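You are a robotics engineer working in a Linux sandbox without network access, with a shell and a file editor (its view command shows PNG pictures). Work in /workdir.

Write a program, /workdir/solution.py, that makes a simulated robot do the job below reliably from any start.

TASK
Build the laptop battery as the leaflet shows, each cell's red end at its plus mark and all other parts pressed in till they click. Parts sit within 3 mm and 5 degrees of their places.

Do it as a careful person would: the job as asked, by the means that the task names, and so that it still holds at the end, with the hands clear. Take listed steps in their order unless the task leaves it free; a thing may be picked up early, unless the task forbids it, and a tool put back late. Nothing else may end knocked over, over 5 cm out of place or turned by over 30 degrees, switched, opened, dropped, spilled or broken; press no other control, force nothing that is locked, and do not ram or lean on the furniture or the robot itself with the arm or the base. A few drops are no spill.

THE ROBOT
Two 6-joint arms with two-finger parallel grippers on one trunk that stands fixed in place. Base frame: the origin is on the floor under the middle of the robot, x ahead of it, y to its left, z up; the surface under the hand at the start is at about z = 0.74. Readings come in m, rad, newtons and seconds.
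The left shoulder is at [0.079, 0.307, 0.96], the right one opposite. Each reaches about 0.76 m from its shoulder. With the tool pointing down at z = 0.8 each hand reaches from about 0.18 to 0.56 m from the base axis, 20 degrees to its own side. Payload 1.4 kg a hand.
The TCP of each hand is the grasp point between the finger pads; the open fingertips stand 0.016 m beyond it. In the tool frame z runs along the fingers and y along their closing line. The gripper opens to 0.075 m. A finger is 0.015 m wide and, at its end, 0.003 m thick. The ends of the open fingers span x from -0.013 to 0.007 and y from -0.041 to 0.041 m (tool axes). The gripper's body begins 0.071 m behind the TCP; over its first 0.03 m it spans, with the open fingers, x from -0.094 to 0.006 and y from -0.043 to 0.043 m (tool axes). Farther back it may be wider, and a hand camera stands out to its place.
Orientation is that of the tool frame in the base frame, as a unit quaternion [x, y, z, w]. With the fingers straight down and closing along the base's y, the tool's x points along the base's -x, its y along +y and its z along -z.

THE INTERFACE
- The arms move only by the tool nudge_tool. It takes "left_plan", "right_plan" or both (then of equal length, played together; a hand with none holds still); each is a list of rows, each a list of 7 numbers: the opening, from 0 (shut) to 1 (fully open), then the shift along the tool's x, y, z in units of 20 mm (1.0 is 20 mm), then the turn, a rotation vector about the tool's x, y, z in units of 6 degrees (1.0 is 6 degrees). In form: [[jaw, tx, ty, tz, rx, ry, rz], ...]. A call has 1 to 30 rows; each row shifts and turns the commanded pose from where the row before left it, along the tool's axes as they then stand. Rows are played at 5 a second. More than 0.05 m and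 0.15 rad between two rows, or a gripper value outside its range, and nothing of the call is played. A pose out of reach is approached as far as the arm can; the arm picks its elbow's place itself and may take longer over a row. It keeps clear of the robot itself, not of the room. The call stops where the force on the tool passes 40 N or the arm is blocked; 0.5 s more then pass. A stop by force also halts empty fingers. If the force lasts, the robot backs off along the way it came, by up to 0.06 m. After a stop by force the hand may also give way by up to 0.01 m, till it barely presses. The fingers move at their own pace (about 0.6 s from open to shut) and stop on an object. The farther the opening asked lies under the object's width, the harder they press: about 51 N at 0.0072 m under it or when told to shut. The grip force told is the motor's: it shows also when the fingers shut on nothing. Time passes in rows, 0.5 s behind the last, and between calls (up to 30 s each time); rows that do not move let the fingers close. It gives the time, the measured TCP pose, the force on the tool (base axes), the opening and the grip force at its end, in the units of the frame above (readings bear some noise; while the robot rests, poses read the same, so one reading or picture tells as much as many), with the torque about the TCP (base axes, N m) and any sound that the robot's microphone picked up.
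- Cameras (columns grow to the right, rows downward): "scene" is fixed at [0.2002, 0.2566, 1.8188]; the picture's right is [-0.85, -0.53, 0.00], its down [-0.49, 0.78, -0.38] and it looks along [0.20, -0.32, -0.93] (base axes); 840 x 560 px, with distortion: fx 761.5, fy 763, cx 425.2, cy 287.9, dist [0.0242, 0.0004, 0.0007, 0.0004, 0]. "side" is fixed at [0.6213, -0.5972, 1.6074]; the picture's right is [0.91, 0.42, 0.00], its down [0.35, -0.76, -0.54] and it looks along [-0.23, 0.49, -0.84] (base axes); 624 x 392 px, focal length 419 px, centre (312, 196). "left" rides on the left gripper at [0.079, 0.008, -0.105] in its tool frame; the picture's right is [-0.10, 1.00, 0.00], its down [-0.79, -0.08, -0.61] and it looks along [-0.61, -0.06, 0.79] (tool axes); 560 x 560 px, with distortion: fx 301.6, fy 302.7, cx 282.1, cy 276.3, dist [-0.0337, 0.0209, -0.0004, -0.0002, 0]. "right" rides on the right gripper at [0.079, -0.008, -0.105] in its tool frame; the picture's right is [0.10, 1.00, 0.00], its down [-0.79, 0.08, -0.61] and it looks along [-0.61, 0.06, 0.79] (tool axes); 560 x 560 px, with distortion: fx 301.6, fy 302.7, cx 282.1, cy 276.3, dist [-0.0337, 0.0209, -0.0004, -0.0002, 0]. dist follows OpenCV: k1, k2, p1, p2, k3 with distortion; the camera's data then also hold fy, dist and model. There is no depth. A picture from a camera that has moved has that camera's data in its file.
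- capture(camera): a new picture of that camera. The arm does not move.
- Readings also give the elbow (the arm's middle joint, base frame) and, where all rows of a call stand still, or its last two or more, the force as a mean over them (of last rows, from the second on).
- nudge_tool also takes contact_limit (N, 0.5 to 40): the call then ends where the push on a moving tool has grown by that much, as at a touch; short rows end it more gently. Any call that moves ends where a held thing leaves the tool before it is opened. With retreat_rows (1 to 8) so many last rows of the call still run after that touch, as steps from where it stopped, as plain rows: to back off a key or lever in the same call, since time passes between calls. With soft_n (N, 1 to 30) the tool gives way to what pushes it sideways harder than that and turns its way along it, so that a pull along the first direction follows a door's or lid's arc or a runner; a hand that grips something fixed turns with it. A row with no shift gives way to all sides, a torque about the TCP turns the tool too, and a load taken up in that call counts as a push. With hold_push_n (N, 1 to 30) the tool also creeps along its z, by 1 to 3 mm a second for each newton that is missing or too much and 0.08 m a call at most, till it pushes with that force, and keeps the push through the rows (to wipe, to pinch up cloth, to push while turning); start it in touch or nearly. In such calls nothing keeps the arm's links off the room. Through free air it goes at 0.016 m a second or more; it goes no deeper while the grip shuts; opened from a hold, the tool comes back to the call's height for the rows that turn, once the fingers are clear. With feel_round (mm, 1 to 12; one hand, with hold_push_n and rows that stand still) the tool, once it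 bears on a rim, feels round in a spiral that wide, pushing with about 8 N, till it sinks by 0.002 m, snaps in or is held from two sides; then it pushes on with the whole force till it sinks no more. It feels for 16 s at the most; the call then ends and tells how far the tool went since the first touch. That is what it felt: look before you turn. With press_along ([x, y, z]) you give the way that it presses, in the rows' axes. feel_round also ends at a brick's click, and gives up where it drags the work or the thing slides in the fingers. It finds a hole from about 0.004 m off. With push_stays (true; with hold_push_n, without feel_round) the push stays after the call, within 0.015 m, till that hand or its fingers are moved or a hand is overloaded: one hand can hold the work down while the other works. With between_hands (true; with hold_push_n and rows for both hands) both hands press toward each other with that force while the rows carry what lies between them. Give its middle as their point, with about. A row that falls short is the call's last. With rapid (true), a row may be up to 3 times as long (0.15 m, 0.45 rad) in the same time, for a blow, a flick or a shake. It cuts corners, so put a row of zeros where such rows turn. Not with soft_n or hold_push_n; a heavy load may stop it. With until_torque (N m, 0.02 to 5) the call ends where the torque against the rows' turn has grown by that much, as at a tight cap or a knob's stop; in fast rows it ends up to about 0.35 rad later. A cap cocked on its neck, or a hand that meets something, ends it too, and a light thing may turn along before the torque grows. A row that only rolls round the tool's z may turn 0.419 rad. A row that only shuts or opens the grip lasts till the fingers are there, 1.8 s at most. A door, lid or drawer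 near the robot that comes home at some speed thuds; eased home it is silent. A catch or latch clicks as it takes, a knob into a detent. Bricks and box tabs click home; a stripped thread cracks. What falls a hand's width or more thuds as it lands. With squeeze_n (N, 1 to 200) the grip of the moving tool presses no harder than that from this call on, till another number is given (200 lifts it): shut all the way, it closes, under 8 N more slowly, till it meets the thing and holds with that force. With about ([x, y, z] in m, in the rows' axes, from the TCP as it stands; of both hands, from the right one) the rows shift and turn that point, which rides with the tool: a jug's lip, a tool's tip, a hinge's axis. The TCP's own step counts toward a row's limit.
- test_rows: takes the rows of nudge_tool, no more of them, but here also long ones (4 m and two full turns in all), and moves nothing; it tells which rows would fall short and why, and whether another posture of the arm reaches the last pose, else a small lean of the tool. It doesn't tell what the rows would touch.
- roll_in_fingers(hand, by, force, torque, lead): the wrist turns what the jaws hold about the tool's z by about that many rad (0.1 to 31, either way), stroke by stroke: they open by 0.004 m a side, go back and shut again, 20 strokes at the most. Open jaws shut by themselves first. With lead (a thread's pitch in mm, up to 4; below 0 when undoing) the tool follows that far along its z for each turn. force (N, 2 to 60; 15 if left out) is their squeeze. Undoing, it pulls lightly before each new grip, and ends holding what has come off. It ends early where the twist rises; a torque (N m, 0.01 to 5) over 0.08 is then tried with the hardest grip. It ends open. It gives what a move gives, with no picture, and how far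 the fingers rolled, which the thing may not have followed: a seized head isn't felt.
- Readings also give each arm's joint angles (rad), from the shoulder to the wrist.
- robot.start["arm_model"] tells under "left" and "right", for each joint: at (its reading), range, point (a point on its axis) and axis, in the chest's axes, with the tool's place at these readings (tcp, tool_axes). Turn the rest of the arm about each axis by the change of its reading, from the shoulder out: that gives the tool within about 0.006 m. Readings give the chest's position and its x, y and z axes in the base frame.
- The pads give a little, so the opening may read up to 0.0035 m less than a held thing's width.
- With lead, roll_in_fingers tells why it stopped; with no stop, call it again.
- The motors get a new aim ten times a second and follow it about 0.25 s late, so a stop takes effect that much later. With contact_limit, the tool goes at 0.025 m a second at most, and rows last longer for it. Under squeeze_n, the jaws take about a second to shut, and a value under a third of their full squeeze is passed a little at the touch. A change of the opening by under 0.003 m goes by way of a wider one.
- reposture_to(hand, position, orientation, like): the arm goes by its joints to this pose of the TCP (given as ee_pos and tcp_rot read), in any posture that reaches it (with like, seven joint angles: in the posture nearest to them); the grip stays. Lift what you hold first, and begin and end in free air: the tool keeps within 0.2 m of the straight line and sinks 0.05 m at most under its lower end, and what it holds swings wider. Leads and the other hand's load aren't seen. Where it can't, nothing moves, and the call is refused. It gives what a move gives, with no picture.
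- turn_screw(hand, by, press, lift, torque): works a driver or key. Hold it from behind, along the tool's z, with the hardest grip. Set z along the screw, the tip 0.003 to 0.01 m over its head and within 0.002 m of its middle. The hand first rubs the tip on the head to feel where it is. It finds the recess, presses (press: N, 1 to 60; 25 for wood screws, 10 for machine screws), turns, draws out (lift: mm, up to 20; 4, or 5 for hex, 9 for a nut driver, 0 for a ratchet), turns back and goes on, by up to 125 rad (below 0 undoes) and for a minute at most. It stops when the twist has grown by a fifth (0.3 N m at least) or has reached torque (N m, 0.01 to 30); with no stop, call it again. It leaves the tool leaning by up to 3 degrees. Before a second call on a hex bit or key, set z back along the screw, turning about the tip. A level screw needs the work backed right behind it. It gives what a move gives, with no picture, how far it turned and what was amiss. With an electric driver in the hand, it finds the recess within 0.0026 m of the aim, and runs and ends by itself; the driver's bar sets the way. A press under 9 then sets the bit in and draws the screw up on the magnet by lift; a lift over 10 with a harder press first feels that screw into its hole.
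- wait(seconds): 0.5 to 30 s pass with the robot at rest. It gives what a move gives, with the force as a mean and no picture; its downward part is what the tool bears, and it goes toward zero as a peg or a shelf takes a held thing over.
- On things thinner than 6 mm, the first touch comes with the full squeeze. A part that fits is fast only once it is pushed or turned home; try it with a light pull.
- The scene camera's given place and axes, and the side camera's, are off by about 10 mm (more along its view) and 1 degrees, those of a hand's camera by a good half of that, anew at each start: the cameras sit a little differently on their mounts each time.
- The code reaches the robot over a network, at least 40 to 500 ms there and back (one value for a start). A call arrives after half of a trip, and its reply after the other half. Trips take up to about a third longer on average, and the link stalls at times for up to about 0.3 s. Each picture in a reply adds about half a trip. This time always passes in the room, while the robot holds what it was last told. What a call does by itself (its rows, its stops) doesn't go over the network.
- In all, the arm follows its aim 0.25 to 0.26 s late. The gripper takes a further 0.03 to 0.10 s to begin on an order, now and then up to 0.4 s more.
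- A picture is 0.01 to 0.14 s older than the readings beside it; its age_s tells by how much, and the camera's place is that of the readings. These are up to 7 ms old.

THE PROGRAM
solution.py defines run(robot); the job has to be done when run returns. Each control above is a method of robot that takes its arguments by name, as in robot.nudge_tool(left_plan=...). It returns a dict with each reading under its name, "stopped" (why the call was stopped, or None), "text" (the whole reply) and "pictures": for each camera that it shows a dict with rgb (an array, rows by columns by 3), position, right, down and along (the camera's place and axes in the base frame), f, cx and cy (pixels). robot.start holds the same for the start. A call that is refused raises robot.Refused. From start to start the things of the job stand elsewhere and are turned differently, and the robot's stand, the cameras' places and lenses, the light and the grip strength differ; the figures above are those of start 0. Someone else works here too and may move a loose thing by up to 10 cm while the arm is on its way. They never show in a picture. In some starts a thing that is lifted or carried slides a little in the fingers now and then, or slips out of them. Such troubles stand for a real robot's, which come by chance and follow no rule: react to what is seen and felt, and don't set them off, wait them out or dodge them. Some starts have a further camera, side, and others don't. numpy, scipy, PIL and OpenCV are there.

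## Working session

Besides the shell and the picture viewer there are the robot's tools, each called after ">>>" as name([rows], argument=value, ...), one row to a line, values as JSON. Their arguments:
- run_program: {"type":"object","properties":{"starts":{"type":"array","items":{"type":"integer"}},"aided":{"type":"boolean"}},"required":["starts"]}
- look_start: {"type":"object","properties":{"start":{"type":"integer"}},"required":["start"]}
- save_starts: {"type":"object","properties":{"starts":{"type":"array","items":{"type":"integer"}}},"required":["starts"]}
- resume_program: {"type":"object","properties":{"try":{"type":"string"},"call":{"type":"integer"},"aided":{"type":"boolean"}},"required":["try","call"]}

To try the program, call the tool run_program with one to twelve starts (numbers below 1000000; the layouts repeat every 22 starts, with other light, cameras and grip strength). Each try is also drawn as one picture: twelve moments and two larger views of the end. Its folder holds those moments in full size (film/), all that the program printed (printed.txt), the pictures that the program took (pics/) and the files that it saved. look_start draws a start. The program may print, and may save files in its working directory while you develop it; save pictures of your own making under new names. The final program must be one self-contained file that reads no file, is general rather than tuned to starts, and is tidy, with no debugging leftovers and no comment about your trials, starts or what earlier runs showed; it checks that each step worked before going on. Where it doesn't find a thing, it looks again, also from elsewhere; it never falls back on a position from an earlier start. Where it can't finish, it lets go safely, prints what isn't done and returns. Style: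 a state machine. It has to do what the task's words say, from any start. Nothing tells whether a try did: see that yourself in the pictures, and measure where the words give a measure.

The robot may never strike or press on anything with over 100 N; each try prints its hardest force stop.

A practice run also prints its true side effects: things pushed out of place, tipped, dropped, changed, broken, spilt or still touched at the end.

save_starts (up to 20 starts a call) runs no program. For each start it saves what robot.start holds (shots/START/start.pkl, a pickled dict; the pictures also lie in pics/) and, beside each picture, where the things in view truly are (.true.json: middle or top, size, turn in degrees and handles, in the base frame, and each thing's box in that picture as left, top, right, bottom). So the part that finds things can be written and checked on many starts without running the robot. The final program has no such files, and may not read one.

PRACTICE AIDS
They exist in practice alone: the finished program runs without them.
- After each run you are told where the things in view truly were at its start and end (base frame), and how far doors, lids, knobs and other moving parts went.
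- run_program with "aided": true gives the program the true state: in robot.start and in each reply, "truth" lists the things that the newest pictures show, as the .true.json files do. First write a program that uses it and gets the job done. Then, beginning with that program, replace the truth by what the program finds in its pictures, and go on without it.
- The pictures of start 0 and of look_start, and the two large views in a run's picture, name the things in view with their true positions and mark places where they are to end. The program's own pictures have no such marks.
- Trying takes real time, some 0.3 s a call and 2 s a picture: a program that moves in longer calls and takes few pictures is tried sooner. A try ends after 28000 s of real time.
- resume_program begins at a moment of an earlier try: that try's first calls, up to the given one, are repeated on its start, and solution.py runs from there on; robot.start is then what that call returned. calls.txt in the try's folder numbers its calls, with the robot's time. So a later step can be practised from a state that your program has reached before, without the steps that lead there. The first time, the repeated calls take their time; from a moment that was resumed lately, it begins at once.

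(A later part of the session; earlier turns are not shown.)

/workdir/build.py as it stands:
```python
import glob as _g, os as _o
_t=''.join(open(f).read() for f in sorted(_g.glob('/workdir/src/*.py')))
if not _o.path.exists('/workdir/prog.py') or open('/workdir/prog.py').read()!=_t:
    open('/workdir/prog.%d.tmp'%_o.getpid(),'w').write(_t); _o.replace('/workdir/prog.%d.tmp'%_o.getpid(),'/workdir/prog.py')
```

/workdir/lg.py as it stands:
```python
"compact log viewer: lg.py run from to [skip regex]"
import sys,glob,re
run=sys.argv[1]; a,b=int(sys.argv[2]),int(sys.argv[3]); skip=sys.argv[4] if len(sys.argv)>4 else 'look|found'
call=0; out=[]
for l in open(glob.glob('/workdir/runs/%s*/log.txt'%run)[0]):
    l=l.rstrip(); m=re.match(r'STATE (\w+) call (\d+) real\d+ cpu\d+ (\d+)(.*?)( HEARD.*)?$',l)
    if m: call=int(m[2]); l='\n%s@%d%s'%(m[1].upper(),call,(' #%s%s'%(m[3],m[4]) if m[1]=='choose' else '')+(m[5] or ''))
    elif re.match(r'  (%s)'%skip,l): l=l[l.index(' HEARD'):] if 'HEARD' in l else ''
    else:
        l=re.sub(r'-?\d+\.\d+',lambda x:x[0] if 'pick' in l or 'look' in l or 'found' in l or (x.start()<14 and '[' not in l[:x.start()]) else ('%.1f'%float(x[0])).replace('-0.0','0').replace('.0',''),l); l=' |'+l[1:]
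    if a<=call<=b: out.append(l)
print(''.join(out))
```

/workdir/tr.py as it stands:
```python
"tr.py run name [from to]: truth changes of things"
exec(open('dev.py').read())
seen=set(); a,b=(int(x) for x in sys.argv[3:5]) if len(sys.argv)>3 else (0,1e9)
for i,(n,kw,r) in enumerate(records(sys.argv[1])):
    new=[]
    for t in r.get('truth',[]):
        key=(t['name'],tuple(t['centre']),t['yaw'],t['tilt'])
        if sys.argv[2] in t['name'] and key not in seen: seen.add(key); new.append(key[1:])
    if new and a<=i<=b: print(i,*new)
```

```bash
cd /workdir; cat src/f_see.py src/f_table.py
```

```text
# ---------------------------------------------------------------- finding things

TABLE_Z = 0.74
TRAY_FLOOR = 9.4 * MM
AREA = (0.10, 0.86, -0.62, 0.62)


def area_grid(cell):
    xs, ys = np.arange(AREA[0], AREA[1], cell), np.arange(AREA[2], AREA[3], cell)
    return np.stack(np.meshgrid(xs, ys, indexing="ij"), -1)


def from_above(view, grid, z, image=None):
    """The picture laid on the level z, and where it shows that level."""
    C = apply(inv(view.T), np.concatenate([grid, np.full(grid.shape[:-1] + (1,), z)], -1))
    uv = view.pixels(C).astype(np.float32)
    ok = (C[..., 2] > 0.03) & (abs(C[..., :2]).max(-1) < 1.1 * C[..., 2]) & view.clear(uv)
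    return cv2.remap(view.tone if image is None else image, uv[..., 0], uv[..., 1], cv2.INTER_LINEAR), ok


def find_tray(view, tilt):
    """The tray's likeliest pose in a picture whose camera may be tilted by some degrees; the share of edges that match."""
    cell, z = 2.5 * MM, TABLE_Z + TRAY_FLOOR
    grid = area_grid(cell)
    top, ok = from_above(view, grid, z, cv2.GaussianBlur(view.tone, (0, 0), 0.8))
    top[~ok] = np.sqrt(COLOURS["mat"])
    span = np.arange(-62, 63) * cell
    eye = np.array([0.0, 0.0, 5.0])
    spots = np.stack(np.meshgrid(span, span, [0.0], indexing="ij"), -1).reshape(-1, 3)
    depth, solid, _ = TRAY_IN_JIG.cast(eye, spots - eye)
    drawn = np.sqrt(np.where(np.isfinite(depth)[:, None], TRAY_IN_JIG.colours[solid], COLOURS["mat"])).astype(np.float32)
    drawn = cv2.GaussianBlur(drawn.reshape(125, 125, 3), (0, 0), 0.8)
    inner = (abs(spots - (0.005, 0, 0)) <= (0.046, 0.154, 1)).all(1).reshape(125, 125).astype(np.float32)

    def contrast(image):
        return image - cv2.GaussianBlur(image, (0, 0), 5)

    top, drawn = contrast(top), contrast(drawn) * inner[..., None]
    energy, scored = (top ** 2).sum(2), []
    for degrees in range(0, 180, 4):
        turn = cv2.getRotationMatrix2D((62, 62), degrees, 1)
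        pattern, window = cv2.warpAffine(drawn, turn, (125, 125)), cv2.warpAffine(inner, turn, (125, 125))
        score = cv2.matchTemplate(top, pattern, cv2.TM_CCORR) / np.sqrt(cv2.matchTemplate(energy, window, cv2.TM_CCORR) + 500)
        i, j = np.unravel_index(score.argmax(), score.shape)
        scored.append((score[i, j], degrees, grid[i + 62, j + 62]))
    peaks, fits = [], []
    for _, degrees, at in sorted(scored, key=lambda s: -s[0]):
        if len(peaks) < 3 and all(np.linalg.norm(at - other) > 0.03 for other in peaks):
            peaks.append(at)
            for flip in (0, math.pi):
                R = rot_z(math.radians(degrees) + flip)
                T = pose(R, np.r_[at, z] + (R[:, 0] * -0.01 if flip else 0))
                for reaches in ([8, 6], [6, 3, 2]):
                    T = fit_motion(view, [(TRAY_IN_JIG, T)], [], T, doubt(8, 8, 8, tilt, tilt, 3), reaches)[0] @ T
                share = fit_motion(view, [(TRAY_IN_JIG, T)], [], T, doubt(1, 1, 1, 0.2, 0.2, 0.2), [2])[1]
                fits.append((share * min(1.0, 1.5 * view.clear(view.project(apply(T, TRAY.points))).mean()), T))
    share, T = max(fits, key=lambda f: f[0])
    return T, share


def colour_balance(view, jig):
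    """The factors that bring the mat round the jig to its usual colour."""
    x, y = choices(np.arange(-0.065, 0.08, 0.005), np.arange(-0.17, 0.171, 0.005))
    ring = np.c_[x, y, 0 * x - TRAY_FLOOR][abs(x - 0.005) > 0.05]
    uv = view.project(apply(jig, ring))
    u, v = np.round(uv[view.clear(uv)]).astype(int).T
    return COLOURS["mat"] / (np.median(view.tone[v, u], 0) ** 2 - 4) if len(u) > 30 else np.full(3, np.nan)


def likeness(tone, colour, leeway=0.2):
    """How well tones go with a colour in light that may be stronger or weaker, from 0 to 1."""
    ratio = np.log((tone * tone + 10) / (np.asarray(colour, np.float32) + 14))
    bright = ratio.mean(-1)
    return np.exp(-0.5 * (((ratio - bright[..., None]) ** 2).sum(-1) / leeway ** 2 + (bright / 0.35) ** 2))


def plain_ground(view):
    """The pixels that show the mat or the bare table beside it."""
    if view.plain is None:
        soft = cv2.GaussianBlur(view.tone, (0, 0), 1.3)
        slope = np.linalg.norm(np.dstack([cv2.Sobel(soft, -1, 1, 0), cv2.Sobel(soft, -1, 0, 1)]), axis=2) / 8
        smooth = cv2.erode(np.uint8((slope < 0.2) & ~view.hidden), np.ones((3, 3), np.uint8))
        _, label, stats, _ = cv2.connectedComponentsWithStats(smooth, connectivity=4)
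        mat = likeness(soft, COLOURS["mat"], 0.1) > 0.25
        beside = cv2.dilate(cv2.erode(np.uint8(mat), np.ones((7, 7), np.uint8)), np.ones((25, 25), np.uint8)) > 0
        ground = np.zeros(label.shape, np.uint8)
        for k in np.nonzero(stats[1:, cv2.CC_STAT_AREA] > 400)[0] + 1:
            patch = label == k
            colour = np.median(view.tone[patch], 0) ** 2
            pale, warm = colour.min() > 0.65 * colour.max() and colour.mean() > 130, colour[0] > 1.08 * colour[2]
            if mat[patch].mean() > 0.5 or pale and ((beside & patch).sum() > 60 or warm) and patch.sum() > 1000:
                ground[patch] = 1
        view.plain = cv2.dilate(ground, np.ones((7, 7), np.uint8))
    return view.plain


def vantage_worth(view, P):
    """How steeply and from how near a view looks at points."""
    ray = view.T[:3, 3] - P
    return ray[..., 2] ** 6 / (ray * ray).sum(-1) ** 4


def mosaic(views, images, grid, z):
    """Grey images of the views, laid together on the level z."""
    total, weights, P = 0, 1e-6, np.dstack([grid, np.full(grid.shape[:2], z)])
    for view, image in zip(views, images):
        top, ok = from_above(view, grid, z, image)
        weight = ok * vantage_worth(view, P)
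        total, weights = total + top * weight, weights + weight
    return (total / weights).astype(np.float32)


def agreement(view, shape, T, others=()):
    """How well a shape at T explains the colours inside its outline, and how sharp that outline is on all sides."""
    uv = view.project(apply(T, shape.corners))
    low, high = uv.min(0) - 6, uv.max(0) + 6
    step = max(1.0, (high - low).max() / 120)
    uv = np.stack(np.meshgrid(*[np.arange(a, b, step) for a, b in zip(low, high)]), -1).astype(np.float32)
    sights = view.sights(uv.reshape(-1, 2))
    depth, face, colour = (a.reshape(uv.shape[:2] + a.shape[1:]) for a in cast(view, [(shape, T)], sights))
    clear = view.clear(uv) & (depth <= cast(view, list(others), sights)[0].reshape(depth.shape))
    body = cv2.GaussianBlur(np.float32(face >= 0), (0, 0), 1.2)
    shown, rim = clear & (face >= 0), clear & (abs(body - 0.5) < 0.2)
    if min(shown.sum(), rim.sum()) < 10:
        return 0.0

    def tones(at):
        return cv2.remap(view.tone, *at.astype(np.float32).T[:, :, None], cv2.INTER_LINEAR)[:, 0]

    outward = -unit(np.stack(np.gradient(body)[::-1], -1)[rim] + 1e-9)
    profile = np.array([tones(uv[rim] + k * outward) for k in range(-3, 4)])
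    drawn = np.where((face >= 0)[..., None], np.sqrt(colour + 4), np.median(profile[-1], 0)).astype(np.float32)
    drawn, seen = cv2.GaussianBlur(drawn, (0, 0), 0.9 / step)[shown], tones(uv[shown])
    miss = seen - drawn * np.clip((seen * drawn).sum() / (drawn ** 2).sum(), 0.85, 1.15)
    miss = np.linalg.norm(miss - 0.5 * miss.mean(1, keepdims=True), axis=1).mean()
    sharp = np.minimum(np.linalg.norm(profile[3:] - profile[:-3], axis=2).max(0) / 1.2, 1)
    along = unit(np.diff(view.project(apply(T, [(-MM, 0, 0), (MM, 0, 0)])), axis=0)[0])
    sector = np.round(np.angle((outward @ [1, 1j]) / complex(*along)) / (math.pi / 2)) % 4
    closed = sorted(np.median(sharp[sector == k]) if (sector == k).sum() > 2 else 0.7 for k in range(4))
    return float(np.mean(closed[:2]) * closed[0] ** 0.3 * math.exp(-0.5 * (miss / 1.4) ** 2))


def likely_spots(shape, rest, views, count, allowed):
    """Poses on the table at which something of the shape's size and colour stands out."""
    length, width, height = abs(rest) @ shape.size
    cell = max(2 * MM, width / 12)
    grid, images = area_grid(cell), []
    for view in views:
        image, tone = np.zeros(view.tone.shape[:2], np.float32), view.tone[plain_ground(view) == 0]
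        like = np.maximum(*(likeness(tone, shape.colours[0] * shade) for shade in (1, SIDE_SHADE)))
        image[plain_ground(view) == 0] = like * (1 - likeness(tone, COLOURS["mat"], 0.07))
        images.append(image)
    top = mosaic(views, images, grid, TABLE_Z + 0.7 * height)
    span = np.arange(-round(0.6 * length / cell) - 8, round(0.6 * length / cell) + 9) * cell
    yaws, scores = np.arange(0, 180, 180 / max(8, length / 0.004)) * DEGREE, []
    for yaw in yaws:
        local = np.stack(np.meshgrid(span, span, indexing="ij"), -1) @ rot_z(yaw)[:2, :2]
        beyond = abs(local) - (length / 2, max(width / 2, 5 * MM))
        masks = [np.clip(0.5 - beyond.max(2) / cell, 0, 1)]
        masks += [(abs(beyond[..., k] - 10 * MM) < 4 * MM) & (beyond[..., 1 - k] < MM) & (s * local[..., k] > 0)
                  for k in (0, 1) for s in (-1, 1)]
        inside, *sides = (cv2.filter2D(top, -1, mask / mask.sum()) for mask in masks)
        scores.append(inside - 0.6 * np.max(sides, 0) - 0.6 * np.mean(sides, 0))
    scores, spots = np.array(scores).reshape(len(yaws), -1), []
    places = grid.reshape(-1, 2)
    best = scores.max(0) * allowed(places)
    while len(spots) < count and best.max() > 0.05:
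        k = best.argmax()
        R = rot_z(yaws[scores[:, k].argmax()])
        spots.append(pose(R @ rest, (*places[k], TABLE_Z + height / 2)))
        best[(abs((places - places[k]) @ R[:2, :2]) < (0.7 * length, 0.6 * width + 6 * MM)).all(1)] = 0
    return spots


def match_part(view, kind, T, reach, turns):
    """The pose within reach of T, turned by one of some angles, whose drawing is most like the picture."""
    middle = view.project(T[:3, 3])
    pixel = gap(view.T, T)[0] / view.focal[0]
    step = max(1.0, kind.size[0] / 50 / pixel)
    half, slack = int(0.6 * np.linalg.norm(kind.size) / pixel / step) + 2, int(reach / pixel / step) + 1
    span = np.arange(-half - slack, half + slack + 1) * step
    uv = (middle + np.stack(np.meshgrid(span, span), -1)).astype(np.float32)
    seen, ground = (cv2.remap(image, uv[..., 0], uv[..., 1], cv2.INTER_LINEAR) for image in (view.tone, view.ground))
    clear = np.float32(view.clear(uv))
    standing = clear * np.minimum(((seen - ground) ** 2).sum(2), 16)
    layers = clear[..., None] * np.dstack([(seen * seen).sum(2), -2 * seen, clear])
    sights, best = view.sights(uv[slack:-slack, slack:-slack].reshape(-1, 2)), (-np.inf, T)
    for turn in turns:
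        U = pose(rot_z(turn * DEGREE) @ T[:3, :3], T[:3, 3])
        _, face, colour = cast(view, [(kind.shape, U)], sights)
        body = np.float32(face >= 0).reshape(2 * half + 1, -1)
        drawn = cv2.GaussianBlur(np.float32(np.sqrt(colour + 4)).reshape(*body.shape, 3) * body[..., None], (3, 3), 0.8)
        drawn *= (body / (cv2.GaussianBlur(body, (3, 3), 0.8) + 1e-6))[..., None]
        pattern = np.dstack([body, drawn, (drawn * drawn).sum(2)])
        miss = sum(cv2.matchTemplate(layers[..., k], pattern[..., k], cv2.TM_CCORR) for k in range(5))
        score = (cv2.matchTemplate(standing, body, cv2.TM_CCORR) - 0.5 * miss) / max(body.sum(), 1)
        row, column = np.unravel_index(score.argmax(), score.shape)
        if score.max() > best[0]:
            best = score.max(), pose(U[:3, :3], view.on_plane(uv[half + row, half + column], T[2, 3]))
    return best[1]


def fit_part(view, kind, T, others=()):
    """How sure it is that a picture shows a part near T, and its pose."""
    M, share, _ = fit_motion(view, [(kind.shape, T)], list(others), pose(None, T[:3, 3]), doubt(3, 3, 1, 1, 1, 6), [6, 3, 2])
    return share * agreement(view, kind.shape, M @ T, others), M @ T


def best_views(views, shape, T):
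    """The views that show a shape at T well, the best first."""
    showing = [(vantage_worth(view, T[:3, 3]) * view.clear(view.project(apply(T, shape.points[::4]))).mean() ** 6, view)
               for view in views]
    return [view for worth, view in sorted(showing, key=lambda s: -s[0]) if worth > 0.15]


def find_parts(kind, views, count, allowed, rest=np.eye(3)):
    """Where parts of a kind seem to lie, each with how sure that is, the surest first."""
    turns = np.arange(0, 180, 15) if kind.size[0] < 0.035 else np.array([-6, 0, 6])
    turns, rough, found = np.r_[turns, turns + 180] if kind.directed else turns, [], []
    for T in likely_spots(kind.shape, rest, views, count + int(0.5 / kind.size[0]), allowed):
        for view in best_views(views, kind.shape, T)[:1]:
            rough.append((*fit_part(view, kind, match_part(view, kind, T, 8 * MM, turns)), view))
    for sure, T, first in sorted(rough, key=lambda fit: -fit[0])[:count + 4]:
        if allowed(T[:2, 3]) and all(gap(T, other)[0] > 12 * MM for _, other in found):
            more = [fit_part(view, kind, match_part(view, kind, T, 5 * MM, [0]))[0]
                    for view in best_views(views, kind.shape, T)[:4] if view is not first]
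            found.append((np.mean([sure] + more), pose(rot_z(yaw_of(T @ pose(rest.T))) @ rest, T[:3, 3])))
    return sorted(found, key=lambda f: -f[0])


class Table:
    """Maps of what stays put: the mat, the low racks on it, and how high other things may stand."""

    CELL, RACK = 4 * MM, 4 * MM

    def __init__(self, views, jig):
        self.grid = area_grid(self.CELL)
        self.in_jig = apply(inv(jig), np.dstack([self.grid, 0 * self.grid[..., 0]]))[..., :2]
        colours = [likeness(cv2.blur(view.tone, (3, 3)), COLOURS["mat"], 0.1) for view in views]
        bare = self.opened(mosaic(views, colours, self.grid, TABLE_Z) > 0.25, 0.03)
        label = cv2.connectedComponents(np.uint8(self.grown(bare, 0.05)))[1]
        extent = self.in_jig[bare & (label == np.bincount(label[bare]).argmax())]
        self.mat = ((self.in_jig >= extent.min(0)) & (self.in_jig <= extent.max(0))).all(2)
        self.jig = (abs(self.in_jig - (0.005, 0)) < (0.041, 0.148)).all(2)
        self.grounds = []
        for view in views:
            pixels = np.stack(np.meshgrid(np.arange(2, view.width, 4), np.arange(2, view.height, 4)), -1)
            floor = apply(inv(jig), view.on_plane(pixels, TABLE_Z))[..., 0] < extent[:, 0].min() - 0.015
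            self.grounds.append(plain_ground(view) | cv2.resize(np.uint8(floor), (view.width, view.height)))
        self.bulky = self.jig | self.grown(self.opened(self.blocked(views, 0.0), 0.04), 0.004)
        pale = [np.float32((colour < 0.25) & (view.tone.min(2) > 9.5)) for view, colour in zip(views, colours)]
        pale = mosaic(views, pale, self.grid, TABLE_Z) > 0.5
        self.racks = self.opened(~self.grown(~self.grown(pale & self.mat & ~self.jig, 0.012), 0.012), 0.036)
        self.heights = self.near_heights = None

    def disc(self, radius):
        return cv2.getStructuringElement(cv2.MORPH_ELLIPSE, (2 * round(radius / self.CELL) + 1,) * 2)

    def grown(self, image, radius):
        return cv2.dilate(np.float32(image), self.disc(radius)).astype(image.dtype)

    def opened(self, mask, width):
        return cv2.morphologyEx(np.uint8(mask), cv2.MORPH_OPEN, self.disc(width / 2)) > 0

    def at(self, image, P):
        index = np.round((np.asarray(P)[..., :2] - self.grid[0, 0]) / self.CELL).astype(int)
        return image[np.clip(index[..., 0], 0, image.shape[0] - 1), np.clip(index[..., 1], 0, image.shape[1] - 1)]

    def blocked(self, views, height):
        """Where no view sees through to plain ground at that height."""
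        free, seen = False, False
        for view, ground in zip(views, self.grounds):
            top, ok = from_above(view, self.grid, TABLE_Z + height, ground)
            free, seen = free | ok & (top > 0), seen | ok
        return seen & ~free

    def carve(self, views, bodies):
        """Work out the heights of all things but these bodies."""
        for view, ground in zip(views, self.grounds):
            for shape, T in bodies:
                corners = apply(T, shape.corners + np.sign(shape.corners - shape.corners.mean(0)) * 5 * MM)
                if (apply(inv(view.T), corners)[:, 2] > 0.05).all():
                    cv2.fillConvexPoly(ground, cv2.convexHull(np.int32(view.project(corners))), 1)
        solid, self.heights = self.opened(self.blocked(views, 0.0) & ~self.mat, 0.01), np.zeros(self.mat.shape)
        self.racks &= ~self.opened(self.blocked(views, 0.0), 0.036)
        for height in np.arange(0.005, 0.16, 0.01):
            solid &= self.blocked(views, height)
            self.heights[solid] = height + 0.005
        self.heights, self.near_heights = self.grown(self.heights, 0.006), self.grown(self.heights, 0.018)
        self.grounds = None

    def resting(self, kind, T):
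        """T, at the height at which a part lies there."""
        along = apply(T, np.linspace(-0.4, 0.4, 5)[:, None] * [kind.size[0], 0, 0])
        raised = self.RACK * min(1.0, self.at(self.racks, along).mean() / 0.7)
        return pose(T[:3, :3], (*T[:2, 3], TABLE_Z + raised + abs(T[2, :3]) @ kind.size / 2))
```

```bash
cd /workdir; grep -n "STATE choose" runs/024_start3/log.txt | tail -22; grep -n "STATE choose" runs/024_start4/log.txt | tail -18; cat dev.py | head -90
```

```text
298:STATE choose call 404 real647 cpu75 8 cell
327:STATE choose call 431 real678 cpu79 9 cell
353:STATE choose call 454 real705 cpu82 10 cell
379:STATE choose call 480 real734 cpu85 11 cell
405:STATE choose call 501 real762 cpu88 12 cell
431:STATE choose call 525 real791 cpu91 13 cell
447:STATE choose call 543 real816 cpu94 13 cell
473:STATE choose call 566 real845 cpu97 14 lid
554:STATE choose call 656 real981 cpu103 14 lid
570:STATE choose call 672 real1000 cpu107 14 lid
586:STATE choose call 689 real1020 cpu110 14 lid
602:STATE choose call 707 real1041 cpu113 14 lid
618:STATE choose call 725 real1062 cpu116 14 lid
634:STATE choose call 742 real1085 cpu120 14 lid
650:STATE choose call 760 real1107 cpu123 14 lid
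666:STATE choose call 778 real1130 cpu126 14 lid
682:STATE choose call 797 real1154 cpu129 14 lid
698:STATE choose call 816 real1177 cpu132 14 lid
714:STATE choose call 834 real1204 cpu136 14 lid
730:STATE choose call 853 real1227 cpu139 14 lid
746:STATE choose call 871 real1250 cpu142 14 lid
762:STATE choose call 889 real1273 cpu146 14 lid
407:STATE choose call 478 real736 cpu92 12 cell
423:STATE choose call 492 real757 cpu94 12 cell
449:STATE choose call 518 real786 cpu97 13 cell
475:STATE choose call 548 real823 cpu100 14 lid
509:STATE choose call 580 real868 cpu102 14 lid
547:STATE choose call 626 real955 cpu124 14 lid
585:STATE choose call 671 real1043 cpu146 14 lid
623:STATE choose call 717 real1138 cpu168 14 lid
661:STATE choose call 762 real1237 cpu190 14 lid
699:STATE choose call 808 real1335 cpu212 14 lid
737:STATE choose call 854 real1435 cpu238 14 lid
775:STATE choose call 900 real1531 cpu262 14 lid
813:STATE choose call 947 real1634 cpu288 14 lid
851:STATE choose call 993 real1730 cpu310 14 lid
889:STATE choose call 1039 real1825 cpu334 14 lid
927:STATE choose call 1085 real1920 cpu358 14 lid
965:STATE choose call 1130 real2015 cpu385 14 lid
1003:STATE choose call 1175 real2106 cpu410 14 lid
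import sys; sys.path.insert(0,'/workdir'); exec(open('/workdir/build.py').read())
import prog; from prog import *
import pickle
np.set_printoptions(precision=4,suppress=True,linewidth=160)
DOWN=np.diag([-1.,1,-1])
def tool(p,yaw=0,pitch=0,lean=0):
    return pose(pointing(yaw,pitch,lean),p)
NOM={'left':pose(rot([-0.4973,-0.548,1.6005]),[0.079,0.008,-0.1053]),'right':pose(rot([-0.5338,-0.4834,1.4137]),[0.079,-0.008,-0.1053])}
def overlay(v,bodies,scale=3,col=(255,255,0),gamma=0.6):
    im=cv2.resize((255*np.clip((v.tone**2-4)/255.,0,1)**gamma).astype(np.uint8),None,fx=scale,fy=scale,interpolation=cv2.INTER_CUBIC)
    for sh,T in bodies:
        X=apply(T,sh.edges(apply(inv(T),v.T[:3,3]))[0]); C=apply(inv(v.T),X); uv=v.pixels(C); k=np.nonzero(v.clear(uv)&(C[:,2]>0.02))[0]
        if len(k)==0: continue
        k=k[cast(v,bodies,C[k]/C[k,2:])[0]>C[k,2]-0.4*MM]
        for u in uv[k]: im[int((u[1]+.5)*scale),int((u[0]+.5)*scale)]=col
    return im
def sheet(ims,cols,name='v/a.png'):
    ims=list(ims)
    while len(ims)%cols: ims.append(ims[0]*0)
    cv2.imwrite('/workdir/'+name,np.vstack([np.hstack(ims[i:i+cols]) for i in range(0,len(ims),cols)])[...,::-1])
def shapefit(par,build,views,Ts,reaches,spread=None,fixed=(),others=None):
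    from scipy.spatial import cKDTree
    keys=[k for k in par if k not in fixed]; x=np.array([par[k] for k in keys],float)
    for it,rng in enumerate(reaches):
        mk=lambda x:build({**par,**dict(zip(keys,x))})
        sh=Shape(mk(x)); b0=np.array([s[1:] for s in mk(x)],float).reshape(-1,3,2); dX=[]
        for j in range(len(x)):
            b=(np.sort(np.array([s[1:] for s in mk(x+np.eye(len(x))[j]*0.01)],float).reshape(-1,3,2),2)-np.sort(b0,2))/0.01*MM
            dX.append(b[sh.solid,:,0]+sh.share*(b[...,1]-b[...,0])[sh.solid])
        dX=np.array(dX); tree=cKDTree(sh.points); Js=[];Ss=[];Ms=[];shs=[]
        for n,v in enumerate(views):
            ot=others[n] if others else []
            if spread is not None and it>0:
                M,s_,_=fit_motion(v,[(sh,Ts[n])],ot,Ts[n],spread,[2,2]); Ts[n]=M@Ts[n]; shs.append(s_)
            f=edge_matches(v,[(sh,Ts[n])],ot,rng,it>1,most=3000)
            if f is None: continue
            X,nr,shift,merit=f; k=tree.query(apply(inv(Ts[n]),X))[1]; uv=v.project(X)
            G=np.stack([((v.project(X+e*1e-5)-uv)*nr).sum(1)/1e-5 for e in Ts[n][:3,:3].T],1)
            Js.append(np.einsum('pkc,kc->kp',dX[:,k],G)); Ss.append(shift); Ms.append(merit)
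        J=np.vstack(Js); S=np.vstack(Ss); Mt=np.vstack(Ms); d=np.zeros(len(x))
        for width in np.geomspace(rng/1.5,0.6,10):
            w=Mt*np.exp(-0.5*((S-(J@d)[:,None])/width)**2); w/=w.sum(1,keepdims=True)+0.15
            H=(J*w.sum(1)[:,None]).T@J+np.eye(len(x))*2; d=np.linalg.solve(H,J.T@(w*S).sum(1))
        x+=d; it==len(reaches)-1 and print(len(J),round(w.sum(1).mean(),3),np.round(shs,2))
    out={**par,**{k:round(float(a),2) for k,a in zip(keys,x)}}; print(out); return out
class Rec:
    "records all replies for offline replay"
    def __init__(s,robot): s._r=robot; s.start=robot.start; s.Refused=robot.Refused; s.f=open('rec.pkl','wb'); s.n=0; s.sounds=[]; s.last=robot.start; s._put('start',{},robot.start)
    def _put(s,name,kw,r):
        r=dict(r)
        if r.get('pictures'): r['pictures']={k:{**p,'rgb':cv2.imencode('.jpg',np.ascontiguousarray(p['rgb']),[1,95])[1]} for k,p in r['pictures'].items()}
        pickle.dump((name,kw,r),s.f); s.f.flush()
    def __getattr__(s,name):
        def call(**kw):
            r=getattr(s._r,name)(**kw); s.n+=1; s._put(name,kw,r); s.last=r; s.sounds+=[r['heard']] if r.get('heard') else []; return r
        return call
def records(run):
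    import glob
    f=open(glob.glob('/workdir/runs/%s*/rec.pkl'%run)[0],'rb')
    while True:
        try: name,kw,r=pickle.load(f)
        except (EOFError,pickle.UnpicklingError): return
        if r.get('pictures'): r['pictures']={k:{**p,'rgb':cv2.imdecode(p['rgb'],1)} for k,p in r['pictures'].items()}
        yield name,kw,r
def mmdeg(T): return (untwist(T)*[1000,1000,1000,57.3,57.3,57.3]).round(2)
def survey(s):
    import glob
    d=pickle.load(open(sorted(glob.glob('/workdir/runs/*_start%d/survey.pkl'%s))[-1],'rb'))
    for v in d['views']:
        if v.tone is None: v.tone=np.sqrt(v.rgb.astype(np.float32)+4); del v.rgb
        v.plain=None; v.tone=v.tone.astype(np.float32); v.median=cv2.medianBlur(cv2.resize(np.uint8(np.minimum(v.tone*14,255)),None,fx=.25,fy=.25,interpolation=cv2.INTER_AREA),19)/np.float32(14)
    return d
def u8(v): return np.clip(v.tone**2-4,0,255).astype(np.uint8)
import json,glob
def things(s):
    out={}
    for f in glob.glob('/workdir/shots/%d/pics/*.true.json'%(s%22)):
        t=json.load(open(f)); t=t if isinstance(t,list) else [v for v in t.values() if isinstance(v,list)][0]
        for x in t: out[(x['name'],tuple(x['centre']))]=x
    return list(out.values())
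ALLK=[PLATE,BOARD,CONNECTOR,GAUGE,SENSOR,CELL,LID,TAB,PAD]
def kind_of(t): return [k for k in ALLK if k.name.split()[-1] in t['name']][0]
def tpose(t): return pose(rot_z(np.radians(t['yaw']+(90 if t['size'][1]>t['size'][0] else 0))),t['centre'])
def crop(v,k,T,size=110,text=''):
    uv=v.project(apply(T,k.shape.corners)); c=uv.mean(0); r=max((uv.max(0)-uv.min(0)).max()*0.5+10,25); sc=size/2/r
    im=cv2.warpAffine(u8(v),np.array([[sc,0,size/2-sc*c[0]],[0,sc,size/2-sc*c[1]]]),(size,size),flags=cv2.INTER_CUBIC)
    for u in ((uv-c)*sc+size/2).astype(int): cv2.circle(im,tuple(map(int,u)),1,(255,0,255),-1)
    for th,col in ((3,(0,0,0)),(1,(255,255,0))): cv2.putText(im,text,(2,11),0,0.36,col,th)
    return im
class Replay:
```

```bash
cd /workdir; python3 lg.py 024_start3 566 710; echo; python3 lg.py 024_start4 548 672; python3 tr.py 024_start3 lid 560 700;  python3 tr.py 024_start4 lid 540 672
```

```text
TICK_OFF@566
CHOOSE@566 #14 lid | pick left 3.3 direct [0.517 0.065 0.750] yaw -87 tilt 6 toolyaw -87 open 67.6 w 55.6 along -0
APPROACH@566 | locate 0.457 [0.4 0.9 -1.1 0.3 0.7 -0.3]
GRIP@568 | locate 0.446 [0.3 -1 -2.1 -0.4 0.2 0.1] | gripped 0.0553 [-0.6 -0.9 -1.5 -0.4 -0.2 0.2] | hold 0.913 [-0.2 -0.1 0 0 0.1 0] [210, 212]
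CARRY@578 | hold 0.836 [0 0 0 0 0.1 0] [231, 231]
INSERT@582 | hold 0.876 [0 0 0 0 0 0] [219, 219] | settled [0.1 0.2 7.1 0.2 -0.1 -0.2] F [0.1 -1.1 5.5] HEARD snap snap | lowered [0.2 0 6.8 0.2 -0.1 -0.2] F [0.8 -0.6 7.9] | rub [-0.7 0 0] [0.2 0.1 7.1 0.2 -0.1 -0.1] F [0.7 -0.8 6.7] | rub [-1.1 0 0] [0.5 -0.2 7.1 0.1 -0.2 -0.1] F [1.6 -0.4 6.5] | rub [-1.5 0 0] [0.5 -0.7 7.1 0.1 -0.1 -0.1] F [0.9 0.2 5.2] | rub [-1.9 0 0] [0.8 -0.8 7.2 0.1 -0.1 -0.2] F [2.2 0.4 6.6] | rub [-2.3 0 0] [0.2 -1.6 7.1 -0.1 0 -0.2] F [1.2 0.3 4.9] | rub [0 1.9 0] [-0.7 0.1 7.4 0.2 0.1 -0.2] F [-2.6 -0.7 3.9] | rub [0 2.3 0] [-3.9 0 6.9 -0.3 0.2 0] F [-0.8 -0.6 5.2] HEARD pop, pop
INSERT@596 | hold 0.93 [0 0 0 0 0 0] [232, 233] | settled [2.2 1.2 8.2 0.3 -0.2 -0.2] F [1.7 -1.7 5.7] HEARD snap snap | lowered [0.9 0.8 8 0.3 -0.2 -0.2] F [-1.2 1.2 5.3] | rub [-0.7 0 0] [2.2 0.9 8.2 0.2 -0.2 -0.2] F [1.1 -0.9 5.3] | rub [-1.1 0 0] [1.9 1 8.2 0.2 -0.2 -0.2] F [1.1 -1.4 4.1] | rub [-1.5 0 0] [0 -2.6 7.1 -0.5 0.1 -0.2] F [-0.6 0.7 2.1] HEARD pop | rub [0 1.1 0] [-1.3 -1.5 6.9 -0.3 0.1 -0.1] F [-0.1 -1.6 1.8] HEARD pop | rub [0 1.5 0] [-2.6 -1.2 6.6 -0.5 -0.1 -0.2] F [1.2 -1.6 1.7] | rub [1.1 0 0] [0.4 0.4 6.7 -0.2 -0.6 -0.2] F [-3.4 2.6 2.3] | rub [1.5 0 0] [0.9 1 6.7 -0.3 -0.4 -0.3] F [-2.2 1.9 3.2] | rub [1.9 0 0] [1.4 1.4 6.9 -0.4 -0.4 -0.3] F [-2.1 1.9 2.5] | rub [2.3 0 0] [1.6 1.5 7.3 -0.3 -0.4 -0.3] F [-0.9 -0.5 1.9] | rub [2.7 0 0] [0.9 2 6.6 -0.2 -0.4 -0.2] F [-4.2 1.6 3.1] | rub [0 -2.3 0] [5.7 -0.3 7 -0.3 -0.8 -0.3] F [1.7 0.5 0.5]
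INSERT@614 | hold 0.933 [0 0 0 0 0 0] [221, 222] | settled [0.4 0.1 5.9 0.1 -0.1 -0.2] F [-0.4 0.4 0.7] | lowered [0.3 -0.1 1.9 -0.1 0 -0.2] F [-0.8 0.9 2.5] | rub [0 0.7 0] [-0.4 0 1.8 0 0.1 -0.1] F [-0.3 -1.8 1.9] | rub [0 1.1 0] [-0.7 -0.1 1.6 0 0.1 -0.2] F [1.4 -1.5 1.8] | rub [0 1.5 0] [-1.2 -0.3 1.2 -0.1 0.2 -0.2] F [0.6 -1.6 1.3] | rub [0 1.9 0] [-2 -0.9 1 -0.1 0.3 -0.1] F [-0.6 -1.4 1.7] | rub [1.5 0 0] [-0.5 1 1.8 0 0.1 -0.1] F [-4.6 1.8 1.1] | rub [1.9 0 0] [-0.2 1.6 2.3 -0.2 0.3 -0.1] F [-1.5 -0.4 2.8] | rub [2.3 0 0] [-0.4 1.9 2.3 -0.2 0.3 -0.1] F [-1.2 -0.5 3.5] | rub [0 -1.9 0] [1 -0.1 1.5 -0.4 -0.1 -0.1] F [1 0.1 0.6] | rub [0 -2.3 0] [1.5 -0.3 1.2 -0.2 0.1 -0.2] F [1.2 1.8 0.4] | rub [0 -2.7 0] [1.9 -0.3 1.2 -0.1 0.1 -0.2] F [-0.4 2.3 1.9] | rub [-2.3 0 0] [0.6 -2.6 0.8 -0.3 0.3 -0.2] F [2.8 -2.2 1.2]
INSERT@629 | hold 0.864 [0 0 0 0 0 0] [225, 225] | settled [-0.4 -0.2 4.6 -0.1 0.1 -0.1] F [-0.1 -0.1 -0.3] | lowered [0.1 0.5 1.8 0 0.1 -0.1] F [0.5 -1 2] | rub [-0.7 0 0] [0.4 -0.1 1.7 0 0 -0.1] F [2 -1.8 2] | rub [-1.1 0 0] [-0.1 -1 0.3 0.1 -0.1 -0.1] F [1.8 -0.7 2.5] | rub [-1.5 0 0] [-0.5 -2.2 0.4 0 0.1 -0.1] F [0.2 -0.2 0.5] | rub [0 -1.1 0] [1.5 -0.1 1.4 -0.1 0.2 -0.2] F [-1.4 1.4 2] | rub [0 -1.5 0] [1.6 0 1.1 -0.1 0.2 -0.2] F [-1.9 2.5 2.9] | rub [0 -1.9 0] [1.9 0 1.2 -0.1 0.2 -0.2] F [0.1 2.3 3.5] | rub [1.5 0 0] [0 0.9 1.3 0.1 0.3 -0.4] F [-1.5 -1.8 1.3] | rub [1.9 0 0] [-0.2 1.4 0.9 -0.2 0.1 -0.3] F [-4 0.9 3.4] | rub [2.3 0 0] [-0.4 1.8 1.4 -0.4 0.4 -0.3] F [-4.7 1.5 2.8] | rub [0 1.9 0] [-1.9 0 0.6 -0.3 0.3 -0.3] F [0.9 -2.3 0.7]
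INSERT@646 | hold 0.942 [0 0 0 0 0 0] [223, 223]
SET_DOWN@648 | hold 0.897 [0 0 0 0 0 0] [189, 189] | lowered [-0.8 0.5 5.1 0.1 0 -0.3] F [0.8 1 11.8] | opened
CHOOSE@656 #14 lid | pick left 0 direct [0.253 0.089 0.747] yaw -91 tilt 0 toolyaw -91 open 67.6 w 55.6 along 0
APPROACH@656 | locate 0.328 [1.8 1.9 5.8 -7.5 0.4 -0.8]
GRIP@658 | locate 0.278 [-4.8 1 5.5 -7 0.6 -0.1] | gripped 0.0559 [0 0.1 -0.3 0 -0.1 -0.1] | hold 0.372 [2.8 -1.6 0 0 0 0.2] [11, 33]
SET_DOWN@664 | hold 0.368 [0 0 0 0 0 0] [33, 33] | lowered [-0.3 0.3 -0.2 -0.1 -0.1 0] F [-0.4 0 3.3] | opened
CHOOSE@672 #14 lid | pick left 0 direct [0.255 0.088 0.747] yaw -91 tilt 0 toolyaw -91 open 67.6 w 55.6 along 0
APPROACH@672 | locate 0.307 [-6.2 2.2 5.6 -7 0.5 -0.3]
GRIP@674 | locate 0.239 [-3.3 -0.2 4.9 -7 0.3 0] | gripped 0.0559 [0.2 0.3 -0.2 0.1 -0.1 0.2] | hold 0.376 [2.8 -1.5 0 0 0 0.4] [11, 34]
SET_DOWN@681 | hold 0.373 [0 0 0 0 0 0] [35, 35] | lowered [0 0.5 -0.1 -0.1 0 -0.4] F [-0.2 0 5.1] | opened
CHOOSE@689 #14 lid | pick left 0 direct [0.255 0.087 0.747] yaw -91 tilt 0 toolyaw -91 open 67.6 w 55.6 along 0
APPROACH@689 | locate 0.311 [-6.1 2.3 5.3 -7.2 0.5 -0.6]
GRIP@691 | locate 0.254 [-2.8 -0.2 4.8 -7 0.2 0] | gripped 0.0559 [0.6 0.6 -0.5 0.2 -0.3 0.1] | hold 0.367 [2.9 -1.5 0 0 0 0.1] [11, 33]
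SET_DOWN@699 | hold 0.367 [0 0 0 0 0 0] [36, 36] | lowered [-0.3 -0.8 -0.3 -0.2 0.1 -0.4] F [-1.3 -1 5.3] | opened
CHOOSE@707 #14 lid | pick left 2.56e-07 direct [0.253 0.088 0.747] yaw -91 tilt 0 toolyaw -91 open 67.6 w 55.6 along 0
APPROACH@707 | locate 0.311 [-6.4 2.5 5.2 -7 0.4 -0.6]
GRIP@709 | locate 0.257 [-5 1.2 4.8 -7 0.3 -0.2] | gripped 0.0559 [0.4 0.7 0.5 -0.1 -0.1 -0.1] | hold 0.341 [3.8 -1.7 0 0 0 0] [6, 34]


TICK_OFF@548
CHOOSE@548 #14 lid | pick left 37 direct [0.605 -0.014 0.748] yaw -88 tilt 8 toolyaw -267 open 67.6 w 55.6 along -100
APPROACH@548 | locate 0.59 [-1 0.2 0.1 0.9 -0.3 -0.1]
GRIP@550 | locate 0.297 [0.1 0.4 0.1 1 -0.1 0.1] | gripped 0.0554 [1 -0.6 -1.5 -0.1 -0.1 0.2] | hold 0.85 [0.4 0.4 0 0.1 0 0] [165, 165]
CARRY@558 | hold 0.881 [0 0 0 0.1 0 0] [192, 192]
INSERT@562 | hold 0.836 [-0.1 0 0 0.1 -0.1 -0.1] [192, 192] | settled [0.1 1.4 8 0.4 0.1 0] F [-0.3 0.2 1.9] | lowered [0.2 0.8 7.6 0.5 0 -0.1] F [-0.9 0.4 3.4] | rub [-0.7 0 0] [-0.4 0.5 7.1 0.2 0.2 0] F [-0.3 -0.6 1.2] HEARD pop | rub [-1.1 0 0] [-0.2 0.6 7.3 0.2 0.1 0] F [0.6 0.2 4.7] HEARD snap | rub [-1.5 0 0] [-0.4 0.4 6.9 0.3 0.1 0.1] F [1.8 0.2 5] | rub [-1.9 0 0] [-0.5 -0.8 6.8 0 0.1 -0.1] F [0.2 0 2.9] | rub [-2.3 0 0] [-0.5 -2.1 6.5 0.1 0.2 0.1] F [1.3 1 1.5] | rub [0 1.9 0] [-6.8 0.5 3.6 0 0.8 0.5] F [-0.5 0.5 1.4] | lowered [0.5 1.9 3.3 0.3 -0.3 0.3] F [-1.7 1.1 1.6]
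RELEASE@576 | opened
CHECK@578 | inspect 0.207 [0.5 -0.3 1.7 0.6 -0.9 -0.4]
PRESS@579 | JOLT out of reach
RECOVER@579
CHOOSE@580 #14 lid | pick
SEARCH@580
CHOOSE@626 #14 lid | pick
SEARCH@626
CHOOSE@671 #14 lid | pick
SEARCH@671
576 ((0.532, 0.07, 0.751), -86.0, 0)
577 ((0.534, 0.069, 0.789), -86.0, 1)
579 ((0.53, 0.071, 0.845), -86.0, 3)
580 ((0.433, 0.032, 0.851), -90.0, 4)
581 ((0.409, 0.05, 0.787), -90.0, 1)
583 ((0.411, 0.049, 0.774), -90.0, 1)
585 ((0.411, 0.049, 0.772), -90.0, 1)
586 ((0.411, 0.049, 0.773), -90.0, 1)
587 ((0.411, 0.049, 0.773), -90.0, 0)
596 ((0.411, 0.052, 0.772), -90.0, 1)
597 ((0.409, 0.051, 0.775), -89.0, 1)
599 ((0.412, 0.048, 0.773), -90.0, 0)
601 ((0.412, 0.047, 0.773), -90.0, 0)
606 ((0.409, 0.049, 0.773), -90.0, 1)
607 ((0.409, 0.05, 0.772), -90.0, 1)
608 ((0.41, 0.051, 0.771), -90.0, 1)
609 ((0.411, 0.048, 0.771), -90.0, 1)
612 ((0.411, 0.047, 0.771), -90.0, 1)
613 ((0.412, 0.047, 0.771), -90.0, 1)
614 ((0.41, 0.044, 0.771), -90.0, 1)
615 ((0.411, 0.048, 0.773), -90.0, 1)
617 ((0.411, 0.048, 0.77), -90.0, 1)
618 ((0.411, 0.049, 0.766), -90.0, 1)
619 ((0.411, 0.05, 0.766), -90.0, 1)
629 ((0.41, 0.049, 0.766), -90.0, 1)
630 ((0.411, 0.051, 0.771), -90.0, 1)
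632 ((0.411, 0.051, 0.77), -90.0, 1)
633 ((0.41, 0.05, 0.769), -90.0, 1)
638 ((0.41, 0.049, 0.765), -90.0, 0)
644 ((0.411, 0.049, 0.765), -90.0, 1)
646 ((0.411, 0.05, 0.765), -90.0, 1)
647 ((0.41, 0.05, 0.771), -90.0, 1)
649 ((0.412, 0.049, 0.827), -90.0, 1)
650 ((0.265, 0.091, 0.828), -90.0, 1)
651 ((0.265, 0.091, 0.778), -90.0, 1)
653 ((0.265, 0.09, 0.756), -90.0, 1)
654 ((0.265, 0.09, 0.753), -90.0, 2)
655 ((0.266, 0.089, 0.753), -91.0, 8)
662 ((0.266, 0.089, 0.753), -90.0, 8)
663 ((0.266, 0.089, 0.783), -91.0, 8)
665 ((0.267, 0.09, 0.807), -91.0, 8)
666 ((0.268, 0.096, 0.808), -90.0, 8)
667 ((0.267, 0.096, 0.782), -90.0, 8)
669 ((0.268, 0.096, 0.761), -90.0, 8)
670 ((0.268, 0.096, 0.753), -90.0, 8)
679 ((0.268, 0.096, 0.753), -90.0, 7)
680 ((0.267, 0.097, 0.782), -91.0, 7)
682 ((0.268, 0.097, 0.807), -91.0, 7)
683 ((0.268, 0.096, 0.808), -91.0, 7)
684 ((0.268, 0.096, 0.782), -91.0, 7)
686 ((0.267, 0.096, 0.761), -91.0, 7)
687 ((0.268, 0.096, 0.753), -91.0, 7)
688 ((0.268, 0.096, 0.753), -91.0, 8)
698 ((0.268, 0.096, 0.782), -91.0, 8)
700 ((0.268, 0.097, 0.808), -91.0, 8)
556 ((0.601, -0.014, 0.749), -88.0, 0)
557 ((0.595, -0.012, 0.781), -88.0, 1)
559 ((0.586, -0.009, 0.797), -88.0, 2)
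560 ((0.45, -0.042, 0.801), -90.0, 5)
561 ((0.455, -0.047, 0.785), -91.0, 5)
563 ((0.46, -0.051, 0.776), -90.0, 4)
565 ((0.46, -0.051, 0.774), -90.0, 4)
569 ((0.461, -0.051, 0.774), -90.0, 4)
570 ((0.46, -0.051, 0.773), -90.0, 4)
574 ((0.459, -0.052, 0.774), -90.0, 4)
575 ((0.46, -0.045, 0.77), -90.0, 4)
576 ((0.461, -0.049, 0.769), -90.0, 4)
577 ((0.46, -0.05, 0.765), -90.0, 0)
```

```bash
cd /workdir; grep -n "HEARD\|STATE choose" runs/024_start3/log.txt | sed -e 's/\[[^]]*\]//g' -e 's/real.*cpu[0-9]*//' | head -70 | cut -c1-110 | paste -sd'|' ; echo; grep -n "HEARD\|STATE choose" runs/024_start4/log.txt | sed -e 's/\[[^]]*\]//g' -e 's/real.*cpu[0-9]*//' | head -50 | cut -c1-110 | paste -sd'|'; ls runs/024_start3/o | tail -60 | paste -sd' '
```

```text
14:STATE choose call 92  0 contact plate|40:  tap 6  HEARD snap|43:STATE choose call 122  1 contact plate|59:STATE choose call 143  1 contact plate|87:  tap 6  HEARD snap|90:STATE choose call 178  2 contact plate|116:  tap 6  HEARD snap|119:STATE choose call 210  3 contact plate|145:  tap 6  HEARD snap|148:STATE choose call 244  4 protection board|174:  tap 6  HEARD snap|177:STATE choose call 276  5 connector block|193:STATE choose call 294  5 connector block|219:  tap 6  HEARD snap|222:STATE choose call 325  6 charge gauge|266:  tap 6  HEARD snap|269:STATE choose call 374  7 heat sensor|295:  tap 6  HEARD snap|298:STATE choose call 404  8 cell|318:  rub   F  HEARD pop, pop|327:STATE choose call 431  9 cell|353:STATE choose call 454  10 cell|379:STATE choose call 480  11 cell|405:STATE choose call 501  12 cell|424:  lowered  F  HEARD pop|431:STATE choose call 525  13 cell|447:STATE choose call 543  13 cell|465:  lowered  F  HEARD pop|473:STATE choose call 566  14 lid|490:  settled  F  HEARD snap snap|498:  rub   F  HEARD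 pop, pop|502:  settled  F  HEARD snap snap|506:  rub   F  HEARD pop|507:  rub   F  HEARD pop|554:STATE choose call 656  14 lid|570:STATE choose call 672  14 lid|586:STATE choose call 689  14 lid|602:STATE choose call 707  14 lid|618:STATE choose call 725  14 lid|634:STATE choose call 742  14 lid|650:STATE choose call 760  14 lid|666:STATE choose call 778  14 lid|682:STATE choose call 797  14 lid|698:STATE choose call 816  14 lid|714:STATE choose call 834  14 lid|730:STATE choose call 853  14 lid|746:STATE choose call 871  14 lid|762:STATE choose call 889  14 lid

14:STATE choose call 86  0 contact plate|33:  rub   F  HEARD snap|34:  lowered  F  HEARD pop|42:  tap 6  HEARD snap|45:STATE choose call 119  1 contact plate|64:  rub   F  HEARD snap|76:STATE choose call 150  2 contact plate|102:  tap 6  HEARD snap|105:STATE choose call 177  3 contact plate|138:  rub   F  HEARD snap|150:STATE choose call 225  4 protection board|176:  tap 6  HEARD snap|179:STATE choose call 259  5 connector block|205:  tap 6  HEARD snap|208:STATE choose call 290  6 charge gauge|234:  tap 6  HEARD snap|237:STATE choose call 319  7 heat sensor|263:  tap 6  HEARD snap|266:STATE choose call 345  8 cell|287:  lowered  F  HEARD pop|295:STATE choose call 373  9 cell|311:STATE choose call 389  9 cell|337:STATE choose call 410  10 cell|355:  lowered  F  HEARD pop|363:STATE choose call 436  11 cell|381:STATE choose call 453  11 cell|407:STATE choose call 478  12 cell|423:STATE choose call 492  12 cell|449:STATE choose call 518  13 cell|475:STATE choose call 548  14 lid|494:  rub   F  HEARD pop|495:  rub   F  HEARD snap|509:STATE choose call 580  14 lid|547:STATE choose call 626  14 lid|585:STATE choose call 671  14 lid|623:STATE choose call 717  14 lid|661:STATE choose call 762  14 lid|699:STATE choose call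 808  14 lid|737:STATE choose call 854  14 lid|775:STATE choose call 900  14 lid|813:STATE choose call 947  14 lid|851:STATE choose call 993  14 lid|889:STATE choose call 1039  14 lid|927:STATE choose call 1085  14 lid|965:STATE choose call 1130  14 lid|1003:STATE choose call 1175  14 lid
0578.jpg 0582.jpg 0584.jpg 0598.jpg 0616.jpg 0631.jpg 0648.jpg 0652.jpg 0658.jpg 0660.jpg 0664.jpg 0668.jpg 0674.jpg 0676.jpg 0681.jpg 0685.jpg 0691.jpg 0693.jpg 0699.jpg 0703.jpg 0709.jpg 0711.jpg 0717.jpg 0721.jpg 0727.jpg 0729.jpg 0734.jpg 0738.jpg 0744.jpg 0746.jpg 0752.jpg 0756.jpg 0763.jpg 0765.jpg 0770.jpg 0774.jpg 0781.jpg 0783.jpg 0789.jpg 0793.jpg 0800.jpg 0802.jpg 0808.jpg 0812.jpg 0819.jpg 0821.jpg 0826.jpg 0830.jpg 0837.jpg 0839.jpg 0845.jpg 0849.jpg 0856.jpg 0858.jpg 0863.jpg 0867.jpg 0874.jpg 0876.jpg 0881.jpg 0885.jpg
```

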